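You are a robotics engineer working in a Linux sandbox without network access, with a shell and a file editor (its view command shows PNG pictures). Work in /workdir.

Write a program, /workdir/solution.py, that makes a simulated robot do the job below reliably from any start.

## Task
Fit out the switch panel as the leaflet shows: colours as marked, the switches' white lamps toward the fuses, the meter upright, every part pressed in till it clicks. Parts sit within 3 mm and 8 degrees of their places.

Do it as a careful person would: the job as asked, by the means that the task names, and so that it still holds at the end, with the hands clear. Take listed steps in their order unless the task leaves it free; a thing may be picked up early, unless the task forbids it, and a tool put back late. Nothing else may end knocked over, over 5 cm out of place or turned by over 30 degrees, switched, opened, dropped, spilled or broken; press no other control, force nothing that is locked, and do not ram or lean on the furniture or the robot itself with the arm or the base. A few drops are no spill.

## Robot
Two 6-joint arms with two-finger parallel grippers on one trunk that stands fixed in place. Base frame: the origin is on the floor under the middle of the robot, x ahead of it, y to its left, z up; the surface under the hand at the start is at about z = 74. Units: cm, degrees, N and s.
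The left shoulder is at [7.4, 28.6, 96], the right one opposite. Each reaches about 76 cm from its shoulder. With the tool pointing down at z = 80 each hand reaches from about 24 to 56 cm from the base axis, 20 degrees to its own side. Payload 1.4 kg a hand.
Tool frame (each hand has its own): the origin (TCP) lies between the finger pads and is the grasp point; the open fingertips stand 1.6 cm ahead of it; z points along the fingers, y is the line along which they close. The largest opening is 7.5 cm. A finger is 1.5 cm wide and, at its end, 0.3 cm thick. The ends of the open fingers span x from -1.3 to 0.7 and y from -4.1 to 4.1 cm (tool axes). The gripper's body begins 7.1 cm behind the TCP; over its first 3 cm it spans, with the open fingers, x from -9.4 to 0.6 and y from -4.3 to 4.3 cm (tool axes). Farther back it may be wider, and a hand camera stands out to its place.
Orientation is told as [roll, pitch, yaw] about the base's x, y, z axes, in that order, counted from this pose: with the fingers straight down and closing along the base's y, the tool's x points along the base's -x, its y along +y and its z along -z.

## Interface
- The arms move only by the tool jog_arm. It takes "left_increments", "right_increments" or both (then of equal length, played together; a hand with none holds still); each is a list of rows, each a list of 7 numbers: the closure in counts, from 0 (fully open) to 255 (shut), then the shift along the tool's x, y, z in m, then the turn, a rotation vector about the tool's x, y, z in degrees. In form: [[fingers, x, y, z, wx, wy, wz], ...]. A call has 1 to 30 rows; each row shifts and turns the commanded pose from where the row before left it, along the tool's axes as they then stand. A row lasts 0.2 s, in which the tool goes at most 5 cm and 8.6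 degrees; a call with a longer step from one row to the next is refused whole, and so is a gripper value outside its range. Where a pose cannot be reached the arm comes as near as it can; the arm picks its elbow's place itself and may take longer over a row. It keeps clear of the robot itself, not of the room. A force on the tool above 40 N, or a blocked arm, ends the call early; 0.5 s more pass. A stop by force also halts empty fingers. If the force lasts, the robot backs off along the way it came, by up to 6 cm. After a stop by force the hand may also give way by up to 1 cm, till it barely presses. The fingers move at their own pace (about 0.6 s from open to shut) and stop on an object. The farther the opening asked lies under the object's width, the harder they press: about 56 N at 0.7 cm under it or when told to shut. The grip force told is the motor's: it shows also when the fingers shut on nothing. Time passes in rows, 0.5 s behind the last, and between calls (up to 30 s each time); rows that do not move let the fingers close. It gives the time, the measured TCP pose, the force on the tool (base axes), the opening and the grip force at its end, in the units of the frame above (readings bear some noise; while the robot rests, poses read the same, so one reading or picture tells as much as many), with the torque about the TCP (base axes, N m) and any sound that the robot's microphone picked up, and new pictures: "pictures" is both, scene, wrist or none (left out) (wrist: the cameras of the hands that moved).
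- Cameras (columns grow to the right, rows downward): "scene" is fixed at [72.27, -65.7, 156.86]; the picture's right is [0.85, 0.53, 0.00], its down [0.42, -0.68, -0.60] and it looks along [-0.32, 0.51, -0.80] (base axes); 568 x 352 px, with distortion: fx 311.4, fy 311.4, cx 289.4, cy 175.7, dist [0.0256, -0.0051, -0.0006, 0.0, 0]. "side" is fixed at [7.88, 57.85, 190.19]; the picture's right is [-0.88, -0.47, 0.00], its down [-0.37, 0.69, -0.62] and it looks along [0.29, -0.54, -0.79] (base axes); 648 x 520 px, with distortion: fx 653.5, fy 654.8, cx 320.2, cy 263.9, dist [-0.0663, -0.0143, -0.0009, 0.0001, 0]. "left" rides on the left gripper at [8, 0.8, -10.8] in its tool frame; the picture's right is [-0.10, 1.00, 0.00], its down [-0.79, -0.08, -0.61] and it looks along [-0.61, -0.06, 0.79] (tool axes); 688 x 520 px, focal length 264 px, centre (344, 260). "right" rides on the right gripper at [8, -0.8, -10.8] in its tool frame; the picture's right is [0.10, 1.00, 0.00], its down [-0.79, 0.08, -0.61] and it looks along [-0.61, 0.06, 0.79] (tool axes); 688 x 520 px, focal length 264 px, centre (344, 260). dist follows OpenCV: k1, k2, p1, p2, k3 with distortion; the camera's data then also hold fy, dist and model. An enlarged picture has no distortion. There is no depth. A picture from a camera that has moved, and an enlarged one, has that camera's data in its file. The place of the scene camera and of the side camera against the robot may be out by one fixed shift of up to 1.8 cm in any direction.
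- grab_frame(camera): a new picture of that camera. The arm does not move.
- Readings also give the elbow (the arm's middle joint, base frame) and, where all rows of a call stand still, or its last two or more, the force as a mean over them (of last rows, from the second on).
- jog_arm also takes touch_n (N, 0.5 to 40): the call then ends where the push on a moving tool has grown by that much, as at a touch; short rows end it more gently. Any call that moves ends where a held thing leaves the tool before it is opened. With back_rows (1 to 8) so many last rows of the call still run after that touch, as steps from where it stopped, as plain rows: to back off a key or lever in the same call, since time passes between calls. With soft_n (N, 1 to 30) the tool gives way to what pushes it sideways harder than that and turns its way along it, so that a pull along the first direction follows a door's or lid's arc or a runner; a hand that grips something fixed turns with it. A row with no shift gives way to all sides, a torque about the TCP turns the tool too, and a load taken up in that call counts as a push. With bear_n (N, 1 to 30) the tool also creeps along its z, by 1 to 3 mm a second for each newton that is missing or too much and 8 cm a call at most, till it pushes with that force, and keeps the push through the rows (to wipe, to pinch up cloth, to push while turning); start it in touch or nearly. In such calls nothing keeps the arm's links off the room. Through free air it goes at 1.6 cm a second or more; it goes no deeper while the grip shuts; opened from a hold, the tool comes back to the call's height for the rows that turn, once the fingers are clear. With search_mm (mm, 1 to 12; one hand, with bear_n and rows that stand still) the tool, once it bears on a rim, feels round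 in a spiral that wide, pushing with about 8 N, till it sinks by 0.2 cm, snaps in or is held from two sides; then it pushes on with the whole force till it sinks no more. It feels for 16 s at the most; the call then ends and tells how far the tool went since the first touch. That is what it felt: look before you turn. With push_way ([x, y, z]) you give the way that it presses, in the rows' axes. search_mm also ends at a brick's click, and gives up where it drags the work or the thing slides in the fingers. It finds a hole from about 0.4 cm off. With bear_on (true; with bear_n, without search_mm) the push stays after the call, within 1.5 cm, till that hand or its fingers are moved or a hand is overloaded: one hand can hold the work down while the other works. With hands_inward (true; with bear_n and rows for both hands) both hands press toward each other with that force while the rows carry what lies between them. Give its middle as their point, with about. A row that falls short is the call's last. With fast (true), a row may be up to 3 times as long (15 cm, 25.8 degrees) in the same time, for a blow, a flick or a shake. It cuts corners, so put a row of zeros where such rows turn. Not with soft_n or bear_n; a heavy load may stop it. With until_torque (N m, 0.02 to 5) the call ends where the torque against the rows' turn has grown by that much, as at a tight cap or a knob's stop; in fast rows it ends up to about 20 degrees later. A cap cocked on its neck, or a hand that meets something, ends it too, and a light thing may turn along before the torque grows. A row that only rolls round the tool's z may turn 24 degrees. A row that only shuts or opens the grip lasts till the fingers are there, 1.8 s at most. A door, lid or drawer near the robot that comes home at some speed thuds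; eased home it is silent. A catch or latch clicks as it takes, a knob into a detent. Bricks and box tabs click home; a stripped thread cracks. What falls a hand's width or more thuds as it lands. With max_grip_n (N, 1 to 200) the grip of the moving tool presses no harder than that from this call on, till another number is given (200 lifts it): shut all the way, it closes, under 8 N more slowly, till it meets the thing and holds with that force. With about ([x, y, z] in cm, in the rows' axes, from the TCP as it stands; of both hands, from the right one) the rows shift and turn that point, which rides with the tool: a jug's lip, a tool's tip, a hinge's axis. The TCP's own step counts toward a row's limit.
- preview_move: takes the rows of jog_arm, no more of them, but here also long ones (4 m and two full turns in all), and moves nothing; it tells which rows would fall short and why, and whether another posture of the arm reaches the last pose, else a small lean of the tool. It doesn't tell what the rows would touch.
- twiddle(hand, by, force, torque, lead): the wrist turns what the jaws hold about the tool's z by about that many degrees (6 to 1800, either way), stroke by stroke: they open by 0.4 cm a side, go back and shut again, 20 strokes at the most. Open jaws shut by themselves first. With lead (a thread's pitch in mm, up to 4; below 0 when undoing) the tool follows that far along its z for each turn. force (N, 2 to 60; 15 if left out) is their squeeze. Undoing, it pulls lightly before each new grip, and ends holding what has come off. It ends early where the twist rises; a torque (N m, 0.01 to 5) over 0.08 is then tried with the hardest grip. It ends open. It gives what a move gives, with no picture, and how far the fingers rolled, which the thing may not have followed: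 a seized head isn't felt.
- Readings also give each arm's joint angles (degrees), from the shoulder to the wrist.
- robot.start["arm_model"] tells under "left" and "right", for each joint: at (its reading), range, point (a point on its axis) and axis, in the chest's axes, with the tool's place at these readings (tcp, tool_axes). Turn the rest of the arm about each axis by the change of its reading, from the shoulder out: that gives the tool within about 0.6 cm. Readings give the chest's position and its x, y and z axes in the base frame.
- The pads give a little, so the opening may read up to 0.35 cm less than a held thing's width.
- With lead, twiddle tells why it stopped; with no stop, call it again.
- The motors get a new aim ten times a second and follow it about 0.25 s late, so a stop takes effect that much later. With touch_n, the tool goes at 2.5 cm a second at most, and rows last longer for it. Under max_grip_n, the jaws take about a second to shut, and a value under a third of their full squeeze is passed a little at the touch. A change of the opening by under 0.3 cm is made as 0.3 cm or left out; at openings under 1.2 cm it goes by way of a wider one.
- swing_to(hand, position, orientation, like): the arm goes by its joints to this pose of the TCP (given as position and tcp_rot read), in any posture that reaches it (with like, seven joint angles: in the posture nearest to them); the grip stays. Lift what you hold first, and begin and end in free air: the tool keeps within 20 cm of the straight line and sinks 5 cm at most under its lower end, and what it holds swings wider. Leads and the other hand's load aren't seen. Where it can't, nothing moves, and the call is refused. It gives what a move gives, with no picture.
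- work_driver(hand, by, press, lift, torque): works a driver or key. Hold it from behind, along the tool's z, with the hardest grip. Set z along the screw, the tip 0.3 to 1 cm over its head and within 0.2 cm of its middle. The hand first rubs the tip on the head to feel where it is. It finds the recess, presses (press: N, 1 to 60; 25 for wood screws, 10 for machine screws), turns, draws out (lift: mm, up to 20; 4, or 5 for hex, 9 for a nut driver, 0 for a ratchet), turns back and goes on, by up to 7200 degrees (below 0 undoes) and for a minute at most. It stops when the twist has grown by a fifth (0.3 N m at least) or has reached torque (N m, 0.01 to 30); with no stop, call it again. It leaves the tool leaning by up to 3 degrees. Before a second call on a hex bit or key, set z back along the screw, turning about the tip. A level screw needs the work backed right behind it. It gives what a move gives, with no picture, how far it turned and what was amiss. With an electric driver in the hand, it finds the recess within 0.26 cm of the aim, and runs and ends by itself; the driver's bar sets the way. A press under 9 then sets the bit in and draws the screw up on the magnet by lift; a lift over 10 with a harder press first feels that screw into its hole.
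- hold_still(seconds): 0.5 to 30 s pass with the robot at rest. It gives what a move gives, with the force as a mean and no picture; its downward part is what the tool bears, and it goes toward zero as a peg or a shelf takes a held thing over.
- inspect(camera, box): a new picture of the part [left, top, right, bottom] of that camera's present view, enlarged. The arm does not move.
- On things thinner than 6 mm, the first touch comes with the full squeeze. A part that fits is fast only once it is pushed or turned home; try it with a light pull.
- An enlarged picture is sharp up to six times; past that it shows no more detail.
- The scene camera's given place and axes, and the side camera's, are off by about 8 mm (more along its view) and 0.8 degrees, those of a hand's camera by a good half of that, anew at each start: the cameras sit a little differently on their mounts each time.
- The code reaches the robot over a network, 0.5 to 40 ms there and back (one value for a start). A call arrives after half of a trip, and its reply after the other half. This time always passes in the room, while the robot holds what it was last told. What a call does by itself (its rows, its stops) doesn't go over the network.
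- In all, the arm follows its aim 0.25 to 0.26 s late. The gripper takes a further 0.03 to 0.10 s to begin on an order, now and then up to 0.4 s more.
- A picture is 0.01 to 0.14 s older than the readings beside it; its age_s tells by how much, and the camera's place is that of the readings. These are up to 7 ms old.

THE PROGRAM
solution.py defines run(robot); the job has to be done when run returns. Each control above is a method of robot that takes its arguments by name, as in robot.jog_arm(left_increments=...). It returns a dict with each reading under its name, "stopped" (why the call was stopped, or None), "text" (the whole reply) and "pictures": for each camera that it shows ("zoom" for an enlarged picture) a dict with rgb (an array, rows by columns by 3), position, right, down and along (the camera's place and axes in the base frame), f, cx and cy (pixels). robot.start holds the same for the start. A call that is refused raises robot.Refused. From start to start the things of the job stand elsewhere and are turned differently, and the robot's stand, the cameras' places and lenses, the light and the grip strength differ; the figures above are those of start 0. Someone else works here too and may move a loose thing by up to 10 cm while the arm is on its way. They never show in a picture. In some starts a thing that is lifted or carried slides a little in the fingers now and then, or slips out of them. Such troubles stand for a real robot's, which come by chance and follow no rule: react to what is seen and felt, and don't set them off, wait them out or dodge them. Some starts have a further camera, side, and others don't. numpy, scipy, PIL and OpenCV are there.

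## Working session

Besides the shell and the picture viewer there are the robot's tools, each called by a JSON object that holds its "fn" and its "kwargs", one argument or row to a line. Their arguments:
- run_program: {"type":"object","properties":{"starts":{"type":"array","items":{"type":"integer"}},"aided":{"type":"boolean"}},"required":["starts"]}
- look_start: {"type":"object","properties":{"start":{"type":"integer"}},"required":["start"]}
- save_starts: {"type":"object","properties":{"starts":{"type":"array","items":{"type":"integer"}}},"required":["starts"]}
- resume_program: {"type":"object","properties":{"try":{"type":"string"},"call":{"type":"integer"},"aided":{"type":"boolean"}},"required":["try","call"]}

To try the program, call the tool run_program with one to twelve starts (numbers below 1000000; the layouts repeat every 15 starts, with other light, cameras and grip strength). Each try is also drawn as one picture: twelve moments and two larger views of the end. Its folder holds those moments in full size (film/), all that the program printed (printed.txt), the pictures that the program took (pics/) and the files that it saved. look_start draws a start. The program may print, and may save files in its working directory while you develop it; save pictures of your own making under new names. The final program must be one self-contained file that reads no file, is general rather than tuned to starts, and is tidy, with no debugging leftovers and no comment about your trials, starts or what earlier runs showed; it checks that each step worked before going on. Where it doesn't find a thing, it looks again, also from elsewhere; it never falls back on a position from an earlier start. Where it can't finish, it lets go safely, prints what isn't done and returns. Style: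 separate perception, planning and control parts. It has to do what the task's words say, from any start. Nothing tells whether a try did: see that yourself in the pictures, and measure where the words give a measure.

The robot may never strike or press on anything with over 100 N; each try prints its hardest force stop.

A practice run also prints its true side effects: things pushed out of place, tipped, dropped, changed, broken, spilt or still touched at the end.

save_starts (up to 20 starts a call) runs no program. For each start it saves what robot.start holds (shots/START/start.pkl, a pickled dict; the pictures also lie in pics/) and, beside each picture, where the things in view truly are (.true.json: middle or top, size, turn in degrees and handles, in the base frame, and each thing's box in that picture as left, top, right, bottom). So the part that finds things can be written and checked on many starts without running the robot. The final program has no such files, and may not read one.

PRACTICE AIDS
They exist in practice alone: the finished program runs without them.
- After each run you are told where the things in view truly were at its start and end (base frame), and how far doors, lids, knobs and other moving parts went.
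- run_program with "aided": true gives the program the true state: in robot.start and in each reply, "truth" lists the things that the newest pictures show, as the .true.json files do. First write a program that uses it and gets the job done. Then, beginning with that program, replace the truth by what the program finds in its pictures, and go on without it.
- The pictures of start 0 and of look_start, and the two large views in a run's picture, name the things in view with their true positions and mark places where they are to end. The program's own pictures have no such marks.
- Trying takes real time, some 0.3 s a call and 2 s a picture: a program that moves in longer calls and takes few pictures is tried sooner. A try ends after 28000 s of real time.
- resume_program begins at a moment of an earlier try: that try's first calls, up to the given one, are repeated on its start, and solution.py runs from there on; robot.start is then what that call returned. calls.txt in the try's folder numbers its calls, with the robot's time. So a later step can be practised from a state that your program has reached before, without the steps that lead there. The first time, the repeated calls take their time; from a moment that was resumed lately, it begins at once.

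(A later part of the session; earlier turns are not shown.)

{"fn": "run_program", "kwargs": {
  "starts": [52,53,54,55,56,57,58,59,60,61,62,63],
  "aided": false
}}

```text
start 52: the program ran to its end; ended at 2497 s after 969 calls; force stops 0; side effects: none; picture: runs/032_start52/film.png
truly, at the start (base frame, cm): yellow panel switch middle [49.7, 20.0, 75.2], turned -4.0 degrees; orange panel fuse middle [34.7, -14.9, 74.2], turned 170.0 degrees; blue panel switch middle [64.2, -4.9, 75.2], turned 22.0 degrees; red panel fuse middle [58.1, 0.0, 74.2], turned -11.0 degrees; green panel switch middle [28.8, 17.0, 75.2], turned 133.0 degrees; blue panel fuse middle [65.1, -13.0, 74.2], turned 56.0 degrees; red panel switch middle [54.3, 14.2, 75.2], turned 90.0 degrees; yellow panel fuse middle [37.4, -20.7, 74.2], turned -63.0 degrees; volt meter middle [64.5, -31.3, 75.4], turned -180.0 degrees; round power outlet middle [32.4, -36.9, 75.5], turned -83.0 degrees; master key middle [49.2, -29.9, 74.9], turned 14.0 degrees; fuse cover middle [60.4, 29.7, 75.2], turned -96.0 degrees; switch panel middle [48.5, -5.0, 76.4], turned -90.0 degrees; fuse block middle [57.5, -31.2, 74.8], turned -90.0 degrees
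truly, at the end (base frame, cm): yellow panel switch middle [46.5, 5.5, 77.6], turned -90.0 degrees; orange panel fuse middle [52.5, 5.5, 78.8], turned 91.0 degrees; blue panel switch middle [46.5, 1.5, 77.6], turned -90.0 degrees; red panel fuse middle [52.5, 1.5, 78.8], turned 90.0 degrees; green panel switch middle [46.5, -2.5, 77.5], turned -90.0 degrees; blue panel fuse middle [52.5, -2.5, 78.8], turned 90.0 degrees; red panel switch middle [46.5, -6.5, 77.6], turned -90.0 degrees; yellow panel fuse middle [52.5, -6.5, 78.8], turned 91.0 degrees; volt meter middle [52.1, -13.8, 77.4], turned -90.0 degrees; round power outlet middle [46.5, -15.6, 77.3], turned 18.0 degrees; master key middle [46.6, -10.8, 78.1], turned 90.0 degrees; fuse cover middle [52.5, -0.5, 79.0], turned -90.0 degrees
Setback: the fuse cover does not stand in its place
All parts are in the panel and pressed home.

start 53: the program ran to its end; ended at 2653 s after 1077 calls; force stops 2, the hardest at 40 N; side effects: none; picture: runs/032_start53/film.png
truly, at the start (base frame, cm): yellow panel switch middle [54.7, 16.7, 75.2], turned -10.0 degrees; orange panel fuse middle [67.0, -18.0, 74.2], turned -142.0 degrees; blue panel switch middle [49.8, 7.1, 75.2], turned 44.0 degrees; red panel fuse middle [43.2, -37.6, 74.2], turned -180.0 degrees; green panel switch middle [42.5, 20.5, 75.2], turned -76.0 degrees; blue panel fuse middle [49.0, -52.6, 74.2], turned 49.0 degrees; red panel switch middle [39.1, 4.0, 75.2], turned -42.0 degrees; yellow panel fuse middle [62.5, -36.1, 74.2], turned 93.0 degrees; volt meter middle [62.4, -3.2, 75.4], turned -34.0 degrees; round power outlet middle [48.2, -38.1, 75.5], turned 71.0 degrees; master key middle [27.8, -25.1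, 74.9], turned -29.0 degrees; fuse cover middle [62.1, 12.4, 75.2], turned -97.0 degrees; switch panel middle [48.5, -15.0, 76.4], turned -90.0 degrees; fuse block middle [57.5, -41.2, 74.8], turned -90.0 degrees
truly, at the end (base frame, cm): yellow panel switch middle [46.4, -4.6, 77.6], turned -90.0 degrees; orange panel fuse middle [52.4, -4.6, 78.8], turned 90.0 degrees; blue panel switch middle [46.4, -8.6, 77.6], turned -90.0 degrees; red panel fuse middle [52.4, -8.6, 78.8], turned 90.0 degrees; green panel switch middle [46.4, -12.6, 77.6], turned -90.0 degrees; blue panel fuse middle [52.4, -12.6, 78.8], turned 90.0 degrees; red panel switch middle [46.4, -16.6, 77.6], turned -90.0 degrees; yellow panel fuse middle [52.4, -16.6, 78.8], turned 91.0 degrees; volt meter middle [52.0, -23.8, 77.4], turned -90.0 degrees; round power outlet middle [46.4, -25.7, 77.3], turned -8.0 degrees; master key middle [46.5, -20.9, 78.1], turned 89.0 degrees; fuse cover middle [52.5, -11.3, 79.5], turned 90.0 degrees
Setback: the fuse cover is not where it was
Not done: fuse cover

start 54: the program ran to its end; ended at 2503 s after 980 calls; force stops 0; side effects: none; picture: runs/032_start54/film.png
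truly, at the start (base frame, cm): yellow panel switch middle [41.5, 6.9, 75.2], turned -94.0 degrees; orange panel fuse middle [67.0, -14.8, 74.2], turned -77.0 degrees; blue panel switch middle [57.7, 19.4, 75.2], turned -82.0 degrees; red panel fuse middle [62.0, -30.5, 74.2], turned -58.0 degrees; green panel switch middle [39.3, 17.0, 75.2], turned 68.0 degrees; blue panel fuse middle [65.4, -19.0, 74.2], turned -104.0 degrees; red panel switch middle [74.5, 5.9, 75.2], turned 106.0 degrees; yellow panel fuse middle [37.4, -25.2, 74.2], turned 17.0 degrees; volt meter middle [35.8, -44.3, 75.4], turned -71.0 degrees; round power outlet middle [39.8, -37.1, 75.5], turned 72.0 degrees; master key middle [52.1, -47.2, 75.1], turned 37.0 degrees; fuse cover middle [58.7, 5.7, 75.2], turned -21.0 degrees; switch panel middle [48.5, -15.0, 76.4], turned -90.0 degrees
truly, at the end (base frame, cm): yellow panel switch middle [46.5, -4.5, 77.5], turned -90.0 degrees; orange panel fuse middle [52.5, -4.5, 78.8], turned 90.0 degrees; blue panel switch middle [46.5, -8.5, 77.6], turned -90.0 degrees; red panel fuse middle [52.5, -8.5, 78.8], turned 90.0 degrees; green panel switch middle [46.5, -12.5, 77.5], turned -90.0 degrees; blue panel fuse middle [52.5, -12.5, 78.8], turned 90.0 degrees; red panel switch middle [46.5, -16.5, 77.5], turned -90.0 degrees; yellow panel fuse middle [52.5, -16.5, 78.8], turned 90.0 degrees; volt meter middle [52.1, -23.8, 77.4], turned -90.0 degrees; round power outlet middle [46.5, -25.6, 77.3], turned 14.0 degrees; master key middle [46.5, -20.8, 78.1], turned 90.0 degrees; fuse cover middle [52.5, -10.5, 79.0], turned -90.0 degrees
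All parts are in the panel and pressed home.

start 55: the program ran to its end; ended at 2242 s after 888 calls; force stops 0; side effects: none; picture: runs/032_start55/film.png
truly, at the start (base frame, cm): yellow panel switch middle [46.9, 4.5, 75.2], turned -31.0 degrees; orange panel fuse middle [76.6, -38.5, 74.2], turned 4.0 degrees; blue panel switch middle [64.0, -16.1, 75.2], turned -42.0 degrees; red panel fuse middle [67.9, -40.9, 74.2], turned -119.0 degrees; green panel switch middle [63.7, -9.0, 75.2], turned -31.0 degrees; blue panel fuse middle [61.5, -23.7, 74.2], turned -165.0 degrees; red panel switch middle [40.8, 21.1, 75.2], turned 117.0 degrees; yellow panel fuse middle [32.7, -24.4, 74.2], turned -83.0 degrees; volt meter middle [41.6, -52.4, 75.4], turned 156.0 degrees; round power outlet middle [42.6, -59.4, 75.5], turned 20.0 degrees; master key middle [44.0, -39.3, 74.9], turned -36.0 degrees; fuse cover middle [65.5, 15.0, 75.2], turned -163.0 degrees; switch panel middle [48.5, -15.0, 76.4], turned -90.0 degrees; fuse block middle [57.5, -41.2, 74.8], turned -90.0 degrees
truly, at the end (base frame, cm): yellow panel switch middle [46.5, -4.6, 77.6], turned -89.0 degrees; orange panel fuse middle [52.5, -4.6, 78.9], turned 90.0 degrees; blue panel switch middle [46.5, -8.5, 77.6], turned -90.0 degrees; red panel fuse middle [52.5, -8.6, 78.8], turned 90.0 degrees; green panel switch middle [46.5, -12.5, 77.6], turned -90.0 degrees; blue panel fuse middle [52.5, -12.6, 78.8], turned 89.0 degrees; red panel switch middle [46.5, -16.5, 77.6], turned -90.0 degrees; yellow panel fuse middle [52.5, -16.6, 78.8], turned 90.0 degrees; volt meter middle [52.1, -23.9, 77.4], turned -90.0 degrees; round power outlet middle [46.5, -25.6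, 77.3], turned 140.0 degrees; master key middle [46.5, -20.9, 78.1], turned 90.0 degrees; fuse cover middle [52.5, -10.6, 79.0], turned 90.0 degrees
All parts are in the panel and pressed home.

start 56: the program ran to its end; ended at 2305 s after 899 calls; force stops 0; side effects: none; picture: runs/032_start56/film.png
truly, at the start (base frame, cm): yellow panel switch middle [65.1, -8.1, 75.2], turned 52.0 degrees; orange panel fuse middle [53.1, -47.9, 74.2], turned -72.0 degrees; blue panel switch middle [33.8, 3.8, 75.2], turned -166.0 degrees; red panel fuse middle [61.0, -20.4, 74.2], turned -88.0 degrees; green panel switch middle [36.9, 12.2, 75.2], turned 119.0 degrees; blue panel fuse middle [32.7, -25.5, 74.2], turned 134.0 degrees; red panel switch middle [30.1, 18.6, 75.2], turned -164.0 degrees; yellow panel fuse middle [62.3, -33.4, 74.2], turned -48.0 degrees; volt meter middle [48.5, -39.8, 75.4], turned -95.0 degrees; round power outlet middle [46.0, -30.2, 75.5], turned 144.0 degrees; master key middle [41.0, -40.3, 74.9], turned -13.0 degrees; fuse cover middle [64.5, 9.4, 75.2], turned 179.0 degrees; switch panel middle [48.5, -10.0, 76.4], turned -90.0 degrees
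truly, at the end (base frame, cm): yellow panel switch middle [46.5, 0.4, 77.5], turned -90.0 degrees; orange panel fuse middle [52.5, 0.4, 78.8], turned 91.0 degrees; blue panel switch middle [46.5, -3.6, 77.6], turned -90.0 degrees; red panel fuse middle [52.5, -3.6, 78.8], turned 91.0 degrees; green panel switch middle [46.5, -7.6, 77.5], turned -90.0 degrees; blue panel fuse middle [52.5, -7.6, 78.8], turned 91.0 degrees; red panel switch middle [46.4, -11.6, 77.6], turned -90.0 degrees; volt meter middle [52.0, -19.0, 77.4], turned -90.0 degrees; round power outlet middle [46.4, -20.7, 77.3], turned 122.0 degrees; master key middle [46.5, -15.9, 78.1], turned 89.0 degrees; fuse cover middle [52.5, -5.6, 79.0], turned 90.0 degrees
Setback: the fingers do not get round the fuse cover
All parts are in the panel and pressed home.

start 57: the program ran to its end; ended at 2493 s after 987 calls; force stops 1, the hardest at 40 N; side effects: none; picture: runs/032_start57/film.png
truly, at the start (base frame, cm): yellow panel switch middle [45.0, 35.9, 75.2], turned -96.0 degrees; orange panel fuse middle [75.1, -23.1, 74.2], turned -43.0 degrees; blue panel switch middle [34.2, 9.4, 75.2], turned -107.0 degrees; red panel fuse middle [46.3, -21.5, 74.2], turned -130.0 degrees; green panel switch middle [38.1, 18.5, 75.2], turned 63.0 degrees; blue panel fuse middle [42.3, -33.2, 74.2], turned -174.0 degrees; red panel switch middle [60.8, 8.7, 75.2], turned 68.0 degrees; yellow panel fuse middle [50.8, -35.9, 74.2], turned 122.0 degrees; volt meter middle [64.3, -0.2, 75.4], turned 28.0 degrees; round power outlet middle [32.1, -17.8, 75.5], turned 0.0 degrees; master key middle [59.0, -7.1, 74.9], turned -152.0 degrees; fuse cover middle [57.2, 24.5, 75.2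], turned -18.0 degrees; switch panel middle [48.5, 0.0, 76.4], turned -90.0 degrees; fuse block middle [57.5, -26.2, 74.8], turned -90.0 degrees
truly, at the end (base frame, cm): yellow panel switch middle [46.5, 10.5, 77.5], turned -90.0 degrees; orange panel fuse middle [52.5, 10.5, 78.8], turned 90.0 degrees; blue panel switch middle [46.5, 6.5, 77.6], turned -90.0 degrees; red panel fuse middle [52.5, 6.5, 78.8], turned 89.0 degrees; green panel switch middle [46.5, 2.5, 77.6], turned -89.0 degrees; blue panel fuse middle [52.5, 2.5, 78.8], turned 90.0 degrees; red panel switch middle [46.5, -1.5, 77.6], turned -90.0 degrees; yellow panel fuse middle [52.5, -1.5, 78.8], turned 91.0 degrees; volt meter middle [52.1, -8.9, 77.4], turned -90.0 degrees; round power outlet middle [46.5, -10.6, 77.3], turned -97.0 degrees; master key middle [46.6, -5.8, 78.1], turned 89.0 degrees; fuse cover middle [52.5, 4.5, 79.0], turned -90.0 degrees
Setback: the orange fuse is not where it was
Setback: the fingers do not get round the red switch
Setback: stopped in row 8 (right hand): the force on the tool passed its limit at 40 N (the readings are from after the stop); the commanded pose is now the measured one
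All parts are in the panel and pressed home.

start 58: the program ran to its end; ended at 2312 s after 919 calls; force stops 0; side effects: none; picture: runs/032_start58/film.png
truly, at the start (base frame, cm): yellow panel switch middle [46.2, 20.7, 75.2], turned 172.0 degrees; orange panel fuse middle [64.3, -19.3, 74.2], turned -146.0 degrees; blue panel switch middle [49.2, 9.7, 75.2], turned -74.0 degrees; red panel fuse middle [50.9, -36.6, 74.2], turned -62.0 degrees; green panel switch middle [30.6, 12.0, 75.2], turned -176.0 degrees; blue panel fuse middle [42.3, -43.1, 74.2], turned 177.0 degrees; red panel switch middle [62.3, 15.4, 75.2], turned -119.0 degrees; yellow panel fuse middle [63.1, -28.9, 74.2], turned 122.0 degrees; volt meter middle [35.4, -31.9, 75.4], turned 32.0 degrees; round power outlet middle [42.7, -33.3, 75.5], turned -142.0 degrees; master key middle [66.9, -44.1, 74.9], turned 168.0 degrees; fuse cover middle [63.7, 8.3, 75.2], turned -179.0 degrees; switch panel middle [48.5, -15.0, 76.4], turned -90.0 degrees; fuse block middle [57.5, -41.2, 74.8], turned -90.0 degrees
truly, at the end (base frame, cm): yellow panel switch middle [46.5, -4.6, 77.6], turned -90.0 degrees; orange panel fuse middle [52.5, -4.6, 78.8], turned 90.0 degrees; blue panel switch middle [46.4, -8.6, 77.6], turned -90.0 degrees; red panel fuse middle [52.4, -8.6, 78.8], turned 90.0 degrees; green panel switch middle [46.4, -12.6, 77.6], turned -90.0 degrees; blue panel fuse middle [52.4, -12.6, 78.8], turned 90.0 degrees; red panel switch middle [46.4, -16.5, 77.6], turned -90.0 degrees; yellow panel fuse middle [52.4, -16.6, 78.8], turned 90.0 degrees; volt meter middle [52.0, -23.8, 77.4], turned -90.0 degrees; round power outlet middle [46.4,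 -25.7, 77.3], turned -48.0 degrees; master key middle [46.4, -20.9, 78.1], turned 90.0 degrees; fuse cover middle [52.4, -10.6, 79.0], turned 90.0 degrees
All parts are in the panel and pressed home.

start 59: the program ran to its end; ended at 2236 s after 884 calls; force stops 0; side effects: none; picture: runs/032_start59/film.png
truly, at the start (base frame, cm): yellow panel switch middle [50.6, 16.7, 75.2], turned 16.0 degrees; orange panel fuse middle [37.1, -15.8, 74.2], turned 108.0 degrees; blue panel switch middle [40.4, 12.6, 75.2], turned 5.0 degrees; red panel fuse middle [60.6, -9.2, 74.2], turned -150.0 degrees; green panel switch middle [60.5, 7.4, 75.2], turned -120.0 degrees; blue panel fuse middle [40.5, -25.5, 74.2], turned -73.0 degrees; red panel switch middle [42.3, 35.9, 75.2], turned 64.0 degrees; yellow panel fuse middle [66.6, -41.7, 74.2], turned -54.0 degrees; volt meter middle [65.3, -35.3, 75.4], turned -130.0 degrees; round power outlet middle [33.4, -23.6, 75.5], turned -89.0 degrees; master key middle [28.3, -34.8, 74.9], turned -25.0 degrees; fuse cover middle [74.2, 18.5, 75.2], turned 134.0 degrees; switch panel middle [48.5, -5.0, 76.4], turned -90.0 degrees
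truly, at the end (base frame, cm): yellow panel switch middle [46.5, 5.5, 77.6], turned -90.0 degrees; orange panel fuse middle [52.5, 5.4, 78.8], turned 90.0 degrees; blue panel switch middle [46.5, 1.5, 77.5], turned -90.0 degrees; red panel fuse middle [52.5, 1.4, 78.8], turned 90.0 degrees; green panel switch middle [46.5, -2.5, 77.6], turned -90.0 degrees; blue panel fuse middle [52.5, -2.5, 78.8], turned 90.0 degrees; red panel switch middle [46.5, -6.5, 77.6], turned -90.0 degrees; yellow panel fuse middle [52.5, -6.6, 78.8], turned 90.0 degrees; volt meter middle [52.1, -13.8, 77.4], turned -90.0 degrees; round power outlet middle [46.5, -15.6, 77.3], turned -16.0 degrees; master key middle [46.6, -10.8, 78.1], turned 90.0 degrees; fuse cover middle [52.5, -0.6, 79.0], turned 90.0 degrees
Setback: the green switch is not where it was
All parts are in the panel and pressed home.

start 60: the program ran to its end; ended at 2296 s after 901 calls; force stops 0; side effects: none; picture: runs/032_start60/film.png
truly, at the start (base frame, cm): yellow panel switch middle [40.3, 19.5, 75.2], turned -166.0 degrees; orange panel fuse middle [60.8, -14.6, 74.2], turned 112.0 degrees; blue panel switch middle [34.3, -2.0, 75.2], turned 66.0 degrees; red panel fuse middle [66.6, -45.4, 74.2], turned 128.0 degrees; green panel switch middle [49.9, 25.4, 75.2], turned 95.0 degrees; blue panel fuse middle [47.5, -31.5, 74.2], turned -180.0 degrees; red panel switch middle [63.3, 0.7, 75.2], turned -47.0 degrees; yellow panel fuse middle [29.2, -27.1, 74.2], turned -131.0 degrees; volt meter middle [36.3, -38.8, 75.4], turned 109.0 degrees; round power outlet middle [46.8, -46.1, 75.5], turned -113.0 degrees; master key middle [53.5, -32.0, 74.9], turned -1.0 degrees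; fuse cover middle [65.6, 18.2, 75.2], turned -97.0 degrees; switch panel middle [48.5, -10.0, 76.4], turned -90.0 degrees
truly, at the end (base frame, cm): yellow panel switch middle [46.3, 0.5, 77.6], turned -90.0 degrees; orange panel fuse middle [52.3, 0.6, 78.8], turned 90.0 degrees; blue panel switch middle [46.3, -3.5, 77.5], turned -89.0 degrees; red panel fuse middle [52.3, -3.4, 78.8], turned 90.0 degrees; green panel switch middle [46.4, -7.5, 77.6], turned -89.0 degrees; blue panel fuse middle [52.4, -7.4, 78.8], turned 90.0 degrees; red panel switch middle [46.4, -11.5, 77.6], turned -89.0 degrees; yellow panel fuse middle [52.4, -11.4, 78.8], turned 91.0 degrees; volt meter middle [52.1, -18.7, 77.4], turned -89.0 degrees; round power outlet middle [46.5, -20.6, 77.3], turned -79.0 degrees; master key middle [46.5, -15.8, 78.1], turned 91.0 degrees; fuse cover middle [52.3, -5.4, 79.0], turned 91.0 degrees
Setback: the blue fuse is not where it was
All parts are in the panel and pressed home.

start 61: the program ran to its end; ended at 2148 s after 850 calls; force stops 0; side effects: none; picture: runs/032_start61/film.png
truly, at the start (base frame, cm): yellow panel switch middle [47.5, 15.1, 75.2], turned 51.0 degrees; orange panel fuse middle [36.5, -11.0, 74.2], turned 10.0 degrees; blue panel switch middle [37.4, 2.5, 75.2], turned 81.0 degrees; red panel fuse middle [64.9, -16.9, 74.2], turned -58.0 degrees; green panel switch middle [42.1, 24.2, 75.2], turned -38.0 degrees; blue panel fuse middle [45.9, -32.1, 74.2], turned -36.0 degrees; red panel switch middle [29.5, 6.5, 75.2], turned -37.0 degrees; yellow panel fuse middle [66.7, -36.5, 74.2], turned 110.0 degrees; volt meter middle [42.1, -47.9, 75.4], turned 43.0 degrees; round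 power outlet middle [48.9, -38.5, 75.5], turned -109.0 degrees; master key middle [37.9, -27.4, 74.9], turned -133.0 degrees; fuse cover middle [62.8, 5.5, 75.2], turned -110.0 degrees; fuse block middle [57.5, -36.2, 74.8], turned -90.0 degrees
truly, at the end (base frame, cm): yellow panel switch middle [46.5, 0.5, 77.5], turned -90.0 degrees; orange panel fuse middle [52.5, 0.5, 78.8], turned 90.0 degrees; blue panel switch middle [46.5, -3.5, 77.6], turned -90.0 degrees; red panel fuse middle [52.5, -3.5, 78.8], turned 90.0 degrees; green panel switch middle [46.5, -7.5, 77.6], turned -90.0 degrees; blue panel fuse middle [52.5, -7.5, 78.8], turned 91.0 degrees; red panel switch middle [46.5, -11.5, 77.6], turned -90.0 degrees; yellow panel fuse middle [52.5, -11.5, 78.8], turned 90.0 degrees; volt meter middle [52.1, -18.8, 77.4], turned -90.0 degrees; round power outlet middle [46.5, -20.6, 77.3], turned -83.0 degrees; master key middle [46.6, -15.8, 78.1], turned 90.0 degrees; fuse cover middle [52.5, -5.5, 79.0], turned -90.0 degrees
Setback: the fingers do not get round the fuse cover
All parts are in the panel and pressed home.

start 62: the program ran to its end; ended at 2400 s after 982 calls; force stops 1, the hardest at 40 N; side effects: none; picture: runs/032_start62/film.png
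truly, at the start (base frame, cm): yellow panel switch middle [56.7, 5.5, 75.2], turned -40.0 degrees; orange panel fuse middle [48.7, -61.4, 74.2], turned -22.0 degrees; blue panel switch middle [48.2, 4.8, 75.2], turned 83.0 degrees; red panel fuse middle [28.9, -30.5, 74.2], turned 55.0 degrees; green panel switch middle [65.3, -11.8, 75.2], turned 14.0 degrees; blue panel fuse middle [67.0, -17.6, 74.2], turned -96.0 degrees; red panel switch middle [55.2, 18.1, 75.2], turned -148.0 degrees; yellow panel fuse middle [34.0, -41.6, 74.2], turned 137.0 degrees; volt meter middle [40.0, -56.1, 75.4], turned 45.0 degrees; round power outlet middle [48.5, -38.7, 75.5], turned -19.0 degrees; master key middle [62.1, -25.3, 74.9], turned 123.0 degrees; fuse cover middle [63.2, 0.7, 75.2], turned -98.0 degrees; switch panel middle [48.5, -15.0, 76.4], turned -90.0 degrees; fuse block middle [57.5, -41.2, 74.8], turned -90.0 degrees
truly, at the end (base frame, cm): yellow panel switch middle [46.5, -4.5, 77.6], turned -90.0 degrees; orange panel fuse middle [52.5, -4.5, 78.8], turned 90.0 degrees; blue panel switch middle [46.5, -8.5, 77.5], turned -90.0 degrees; red panel fuse middle [52.5, -8.5, 78.8], turned 90.0 degrees; green panel switch middle [46.5, -12.5, 77.6], turned -90.0 degrees; blue panel fuse middle [52.5, -12.5, 78.8], turned 90.0 degrees; red panel switch middle [46.5, -16.5, 77.6], turned -90.0 degrees; yellow panel fuse middle [52.5, -16.5, 78.8], turned 88.0 degrees; volt meter middle [52.1, -23.8, 77.4], turned -90.0 degrees; round power outlet middle [46.5, -25.6, 77.3], turned 85.0 degrees; master key middle [46.5, -20.8, 78.1], turned 90.0 degrees; fuse cover middle [52.5, -10.5, 79.0], turned -90.0 degrees
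Setback: the red switch is not where it was
All parts are in the panel and pressed home.

start 63: the program ran to its end; ended at 2665 s after 1016 calls; force stops 0; side effects: none; picture: runs/032_start63/film.png
truly, at the start (base frame, cm): yellow panel switch middle [34.9, 12.3, 75.2], turned 144.0 degrees; orange panel fuse middle [69.6, -35.0, 74.2], turned -89.0 degrees; blue panel switch middle [49.2, 17.3, 75.2], turned 105.0 degrees; red panel fuse middle [63.4, -8.9, 74.2], turned 88.0 degrees; green panel switch middle [45.3, 30.1, 75.2], turned -91.0 degrees; blue panel fuse middle [51.3, -38.0, 74.2], turned -151.0 degrees; red panel switch middle [57.1, 16.5, 75.2], turned -46.0 degrees; yellow panel fuse middle [63.9, -32.8, 74.2], turned -15.0 degrees; volt meter middle [44.0, -49.8, 75.4], turned -115.0 degrees; round power outlet middle [40.3, -31.0, 75.5], turned 128.0 degrees; master key middle [65.3, -25.7, 74.9], turned -114.0 degrees; fuse cover middle [62.2, 2.0, 75.2], turned 116.0 degrees; switch panel middle [48.5, -10.0, 76.4], turned -90.0 degrees; fuse block middle [57.5, -36.2, 74.8], turned -90.0 degrees
truly, at the end (base frame, cm): yellow panel switch middle [46.6, 0.5, 77.6], turned -90.0 degrees; orange panel fuse middle [51.8, 0.5, 79.0], turned 89.0 degrees; blue panel switch middle [46.6, -3.5, 77.5], turned -90.0 degrees; red panel fuse middle [52.6, -3.5, 78.8], turned 90.0 degrees; green panel switch middle [46.6, -7.5, 77.5], turned -90.0 degrees; blue panel fuse middle [52.6, -7.5, 78.8], turned 90.0 degrees; red panel switch middle [46.6, -11.5, 77.5], turned -90.0 degrees; yellow panel fuse middle [52.6, -11.5, 78.8], turned 90.0 degrees; volt meter middle [52.2, -18.8, 77.4], turned -90.0 degrees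; round power outlet middle [46.5, -20.6, 77.3], turned 131.0 degrees; master key middle [46.6, -15.8, 78.1], turned 90.0 degrees; fuse cover middle [62.2, 2.0, 75.2], turned 116.0 degrees
Setback: the orange fuse does not stand in its place
Setback: the orange fuse is not to be seen
Setback: the orange fuse is not to be seen
Setback: the orange fuse is not to be seen
Not done: orange fuse, fuse cover
```

```bash
cd /workdir && md5sum solution.py && cp -r src src_032 && for s in 53 56 63; do ls runs/032_start$s | tr '\n' ' '; ls runs/032_start$s/pics | wc -l; ls runs/032_start$s/film | tr '\n' ' '; echo; done; head -5 runs/032_start53/calls.txt | cut -c1-200; ls runs/032_start53/pics | sed -n 1,12p; df -h /workdir | tail -1
```

```text
e24b37830ea219fdfe1d8e02e0e4b1e1  solution.py
calls.txt film film.png pics printed.txt solution.py 530
00_0s.png 01_61s.png 02_115s.png 03_223s.png 04_392s.png 05_605s.png 06_885s.png 07_1102s.png 08_1359s.png 09_1772s.png 10_2182s.png 11_2653s.png 
calls.txt film film.png pics printed.txt solution.py 474
00_0s.png 01_62s.png 02_129s.png 03_193s.png 04_338s.png 05_530s.png 06_818s.png 07_1064s.png 08_1316s.png 09_1542s.png 10_1904s.png 11_2305s.png 
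calls.txt film film.png pics printed.txt solution.py 588
00_0s.png 01_60s.png 02_131s.png 03_230s.png 04_382s.png 05_600s.png 06_940s.png 07_1160s.png 08_1434s.png 09_1767s.png 10_2178s.png 11_2665s.png 
1 0.8 s swing_to
2 2.9 s jog_arm
3 3.6 s swing_to
4 5.8 s jog_arm
5 10.7 s jog_arm
000_left.json
000_left.png
000_right.json
000_right.png
000_scene.json
000_scene.png
000_side.json
000_side.png
007_left.json
007_left.png
008_zoom.json
008_zoom.png
/dev/vda        252G   15G   67G  18% /
```

View /workdir/runs/032_start63/film.png

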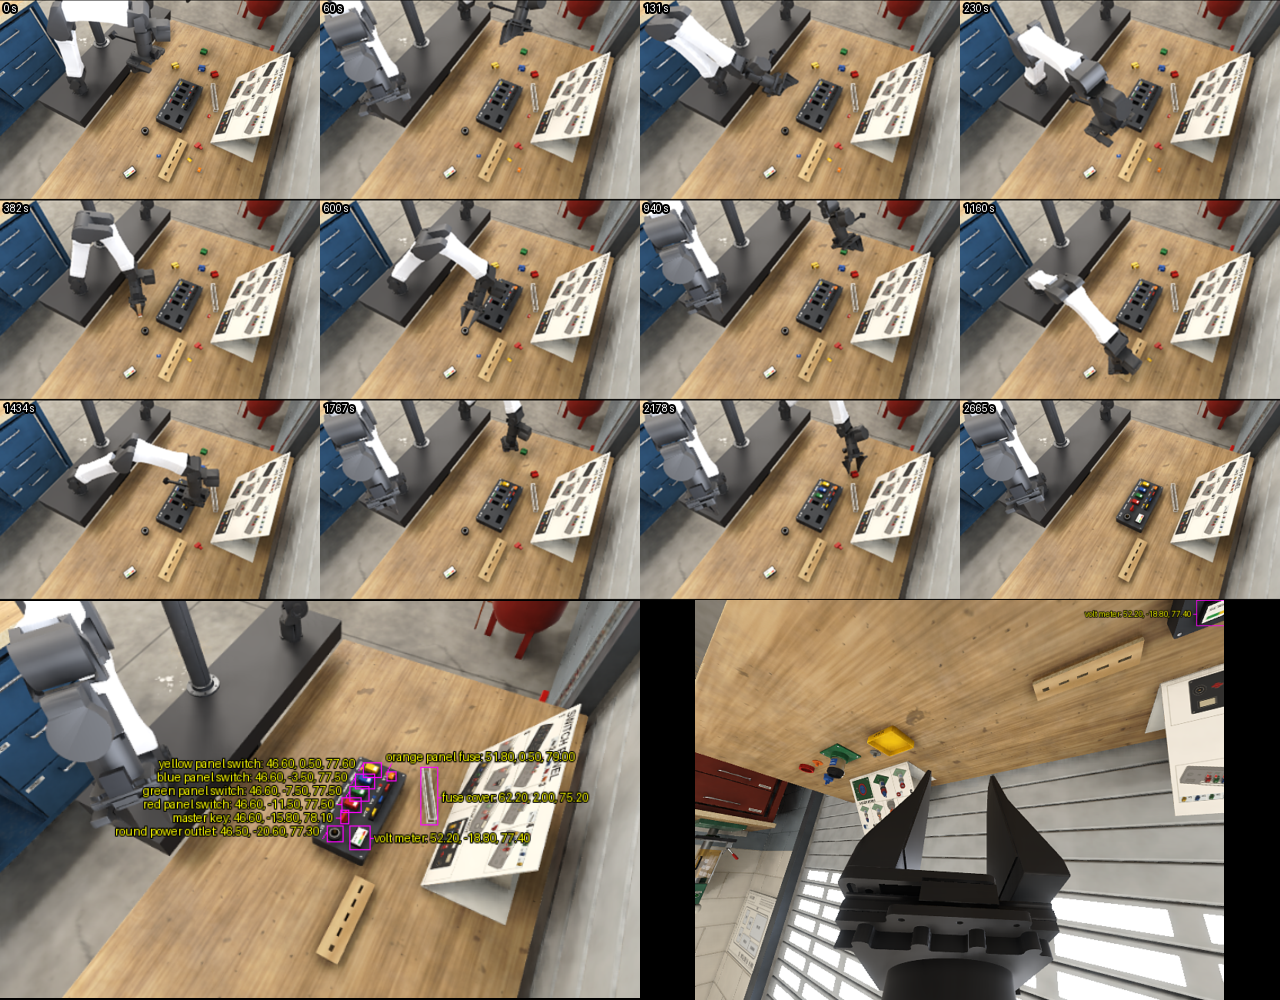

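```bash
cd /workdir && md5sum solution.py && ls runs/032_start53 runs/032_start53/film && tail -60 runs/032_start53/calls.txt && cat runs/032_start53/printed.txt
```

```text
e24b37830ea219fdfe1d8e02e0e4b1e1  solution.py
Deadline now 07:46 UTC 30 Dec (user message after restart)
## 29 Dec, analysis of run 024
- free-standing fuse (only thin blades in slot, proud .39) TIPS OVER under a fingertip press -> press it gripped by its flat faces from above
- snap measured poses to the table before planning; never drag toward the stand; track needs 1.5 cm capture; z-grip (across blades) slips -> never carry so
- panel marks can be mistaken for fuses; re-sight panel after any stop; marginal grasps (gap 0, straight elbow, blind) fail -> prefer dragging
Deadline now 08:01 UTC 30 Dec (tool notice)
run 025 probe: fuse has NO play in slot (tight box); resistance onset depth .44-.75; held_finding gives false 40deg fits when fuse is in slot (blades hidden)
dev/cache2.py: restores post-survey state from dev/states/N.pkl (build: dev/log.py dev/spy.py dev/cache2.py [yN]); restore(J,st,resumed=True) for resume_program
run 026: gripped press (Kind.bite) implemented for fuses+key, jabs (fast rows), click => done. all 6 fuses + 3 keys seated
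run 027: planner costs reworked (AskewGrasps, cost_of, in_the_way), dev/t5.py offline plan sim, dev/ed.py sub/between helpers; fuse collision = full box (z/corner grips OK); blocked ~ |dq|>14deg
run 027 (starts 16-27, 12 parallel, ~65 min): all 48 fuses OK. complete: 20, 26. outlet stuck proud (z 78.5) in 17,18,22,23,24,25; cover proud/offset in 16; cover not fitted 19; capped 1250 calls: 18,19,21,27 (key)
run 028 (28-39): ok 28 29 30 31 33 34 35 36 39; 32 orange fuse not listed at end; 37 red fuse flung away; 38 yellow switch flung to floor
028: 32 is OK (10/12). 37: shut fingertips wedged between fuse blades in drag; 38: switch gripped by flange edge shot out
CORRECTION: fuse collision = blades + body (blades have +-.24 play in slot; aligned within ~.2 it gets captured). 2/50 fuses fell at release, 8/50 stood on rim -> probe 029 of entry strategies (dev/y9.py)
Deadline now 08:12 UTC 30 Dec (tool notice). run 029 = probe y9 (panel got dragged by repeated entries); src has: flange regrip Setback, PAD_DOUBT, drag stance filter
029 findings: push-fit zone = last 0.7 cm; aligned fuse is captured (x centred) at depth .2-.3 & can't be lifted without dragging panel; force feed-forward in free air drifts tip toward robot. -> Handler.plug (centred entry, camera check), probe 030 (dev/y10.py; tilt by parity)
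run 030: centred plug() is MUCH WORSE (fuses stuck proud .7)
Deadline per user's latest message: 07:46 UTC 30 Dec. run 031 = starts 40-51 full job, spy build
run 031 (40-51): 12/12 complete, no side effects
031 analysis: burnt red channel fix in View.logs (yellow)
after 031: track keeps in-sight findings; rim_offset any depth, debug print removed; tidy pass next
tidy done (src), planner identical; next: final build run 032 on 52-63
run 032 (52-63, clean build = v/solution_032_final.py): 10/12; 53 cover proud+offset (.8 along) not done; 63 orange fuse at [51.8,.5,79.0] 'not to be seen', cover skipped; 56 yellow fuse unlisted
runs/032_start53:
calls.txt
film
film.png
pics
printed.txt
solution.py

runs/032_start53/film:
00_0s.png
01_61s.png
02_115s.png
03_223s.png
04_392s.png
05_605s.png
06_885s.png
07_1102s.png
08_1359s.png
09_1772s.png
10_2182s.png
11_2653s.png
1018 2509.1 s swing_to
1019 2509.1 s inspect
1020 2513.6 s jog_arm
1021 2516.2 s jog_arm
1022 2518.7 s jog_arm
1023 2518.7 s inspect
1024 2520.3 s jog_arm
1025 2524.1 s jog_arm
1026 2524.1 s inspect
1027 2530.9 s jog_arm
1028 2535.7 s jog_arm
1029 2536.4 s swing_to
1030 2536.4 s inspect
1031 2539.9 s jog_arm
1032 2541.2 s jog_arm
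1033 2542.5 s jog_arm
1034 2546.1 s jog_arm
1035 2546.1 s inspect
1036 2548.2 s jog_arm
1037 2554.9 s jog_arm
1038 2557.8 s jog_arm
1039 2558.5 s swing_to
1040 2558.5 s inspect
1041 2561.9 s jog_arm
1042 2566.0 s jog_arm
1043 2568.5 s jog_arm
1044 2568.6 s inspect
1045 2570.2 s jog_arm
1046 2574.0 s jog_arm
1047 2574.0 s inspect
1048 2580.7 s jog_arm
1049 2584.2 s jog_arm
1050 2585.0 s swing_to
1051 2585.0 s inspect
1052 2585.1 s inspect
1053 2590.1 s jog_arm
1054 2592.6 s jog_arm
1055 2595.1 s jog_arm
1056 2601.3 s jog_arm
1057 2605.4 s jog_arm
1058 2606.7 s jog_arm
1059 2608.0 s jog_arm
1060 2611.4 s jog_arm
1061 2618.4 s jog_arm
1062 2619.1 s jog_arm
1063 2619.1 s inspect
1064 2620.7 s jog_arm
1065 2627.0 s jog_arm
1066 2627.8 s swing_to
1067 2627.8 s inspect
1068 2631.7 s jog_arm
1069 2634.3 s jog_arm
1070 2635.6 s jog_arm
1071 2638.5 s jog_arm
1072 2640.4 s jog_arm
1073 2642.6 s jog_arm
1074 2644.9 s jog_arm
1075 2646.2 s jog_arm
1076 2649.5 s jog_arm
1077 2652.7 s jog_arm
Setback: the fuse cover is not where it was
Not done: fuse cover
```

```bash
cd /workdir && wc -l src/* && cat src/k_job.py
```

```text
   108 src/a_geometry.py
   128 src/b_kinematics.py
   111 src/c_models.py
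   194 src/d_catalogue.py
   286 src/e_vision.py
    88 src/f1_calibration.py
   104 src/f2_finding.py
   164 src/f3_recognising.py
   151 src/g1_routes.py
   124 src/g2_grasps.py
   299 src/g3_transfers.py
   158 src/g4_touches.py
   193 src/h_control.py
   274 src/i_looking.py
   238 src/j_handling.py
   120 src/k_job.py
  2740 total
# =============================================================================================
# The job: from the first look to the last part
# =============================================================================================


class Job:
    """Takes the parts to their places in the leaflet's order, and gets over setbacks on the way."""

    def __init__(self, robot):
        self.lookout = Lookout(robot)
        self.handler = Handler(self.lookout)
        self.scene, self.chains, self.arms = self.lookout.scene, self.lookout.chains, self.lookout.arms
        self.troubles = (Setback, robot.Refused, ValueError, LookupError, cv2.error)
        self.doubts = {kind: [] for kind in PARTS}
        self.done = set()

    def works(self, step, *arguments):
        try:
            step(*arguments)
            return True
        except self.troubles as trouble:
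            print(f"Setback: {trouble}")
            return False

    def attempt(self, step, *arguments):
        """Carries out a step and tells whether it worked; if not, frees the hands and checks the panel."""
        if self.works(step, *arguments):
            return True
        for arm in sorted(self.arms.values(), key=lambda arm: arm is not self.lookout.active):
            any(self.works(self.handler.free_hand, arm) for _ in range(3))
        if self.scene.surveyed:
            self.works(self.lookout.seek_panel, 0.6)
        return False

    def survey(self):
        self.lookout.stand_by()
        self.lookout.calibrate_arms()
        self.lookout.survey_furniture()
        self.lookout.seek(PARTS)
        self.scene.surveyed = True

    def carry(self, kind, transfer):
        arm = self.arms[transfer.hand]
        self.doubts[kind].append((transfer.hand, transfer.grasp))
        self.handler.pick(arm, kind, transfer)
        if transfer.purpose == "fit":
            self.handler.insert(arm)
        else:
            self.handler.put_down(arm, transfer.goal)
        self.doubts[kind].pop()

    def drag(self, kind, touch):
        """Drags a part, and looks whether it came along."""
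        start = self.scene.loose[kind]
        self.doubts[kind].append((touch.hand, inv(start) @ shift(touch.point) @ touch.stance))
        self.handler.drag(kind, touch)
        self.lookout.measure(kind)
        if np.linalg.norm(top_of(kind, self.scene.loose[kind]) - touch.point) > np.linalg.norm(touch.way) / 2:
            self.doubts[kind].pop()

    def advance(self, kind, staged=False):
        """Takes a loose part one step toward its place, or a neighbour out of the way."""
        self.lookout.measure(kind)
        move = next_move(self.chains, self.scene, kind, self.doubts[kind], staged)
        other = cost_of(move) > 8 and in_the_way(self.chains, self.scene, kind, cost_of(move))
        if other:
            self.lookout.measure(other)
            kind, move = other, next_move(self.chains, self.scene, other, self.doubts[other], staged=True)
        if move is None:
            raise Setback(f"there is no way to take the {kind.name}")
        if isinstance(move, Touch):
            self.drag(kind, move)
        else:
            self.carry(kind, move)

    def clear_ahead(self):
        """Fetches the parts that those before them, once in the panel, would put out of reach."""
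        for kind in PARTS[1:]:
            for _ in range(3):
                if not shut_in(self.chains, self.scene, kind):
                    break
                self.attempt(self.advance, kind, True)

    def push_home(self, kind):
        self.lookout.measure_fitted(kind)
        self.handler.press(kind)

    def clicks(self):
        return sum(arm.clicks for arm in self.arms.values())

    def fit(self, kind):
        """Works on a part till it has clicked home, or there is no more hope."""
        scene, presses, searches = self.scene, 0, 0
        for _ in range(20):
            clicks, standing = self.clicks(), kind in scene.fitted
            self.attempt(self.push_home if standing else self.advance, kind)
            if kind in scene.fitted and self.clicks() > clicks:
                scene.fitted[kind] = kind.seat
                self.done.add(kind)
            presses += standing
            searches = 0 if kind in scene.loose or kind in scene.fitted else searches + 1
            if kind in self.done or presses > 5 or searches > 3:
                return

    def work(self):
        if any(self.attempt(self.survey) for _ in range(3)):
            self.clear_ahead()
            for kind in PARTS:
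                if kind is not FUSE_COVER or all(fuse in self.scene.fitted for fuse in FUSES):
                    self.fit(kind)
        self.attempt(self.lookout.park)
        return [kind for kind in PARTS if kind not in self.done]


def run(robot):
    left_over = Job(robot).work()
    if left_over:
        print("Not done: " + ", ".join(kind.name for kind in left_over))
    else:
        print("All parts are in the panel and pressed home.")
```

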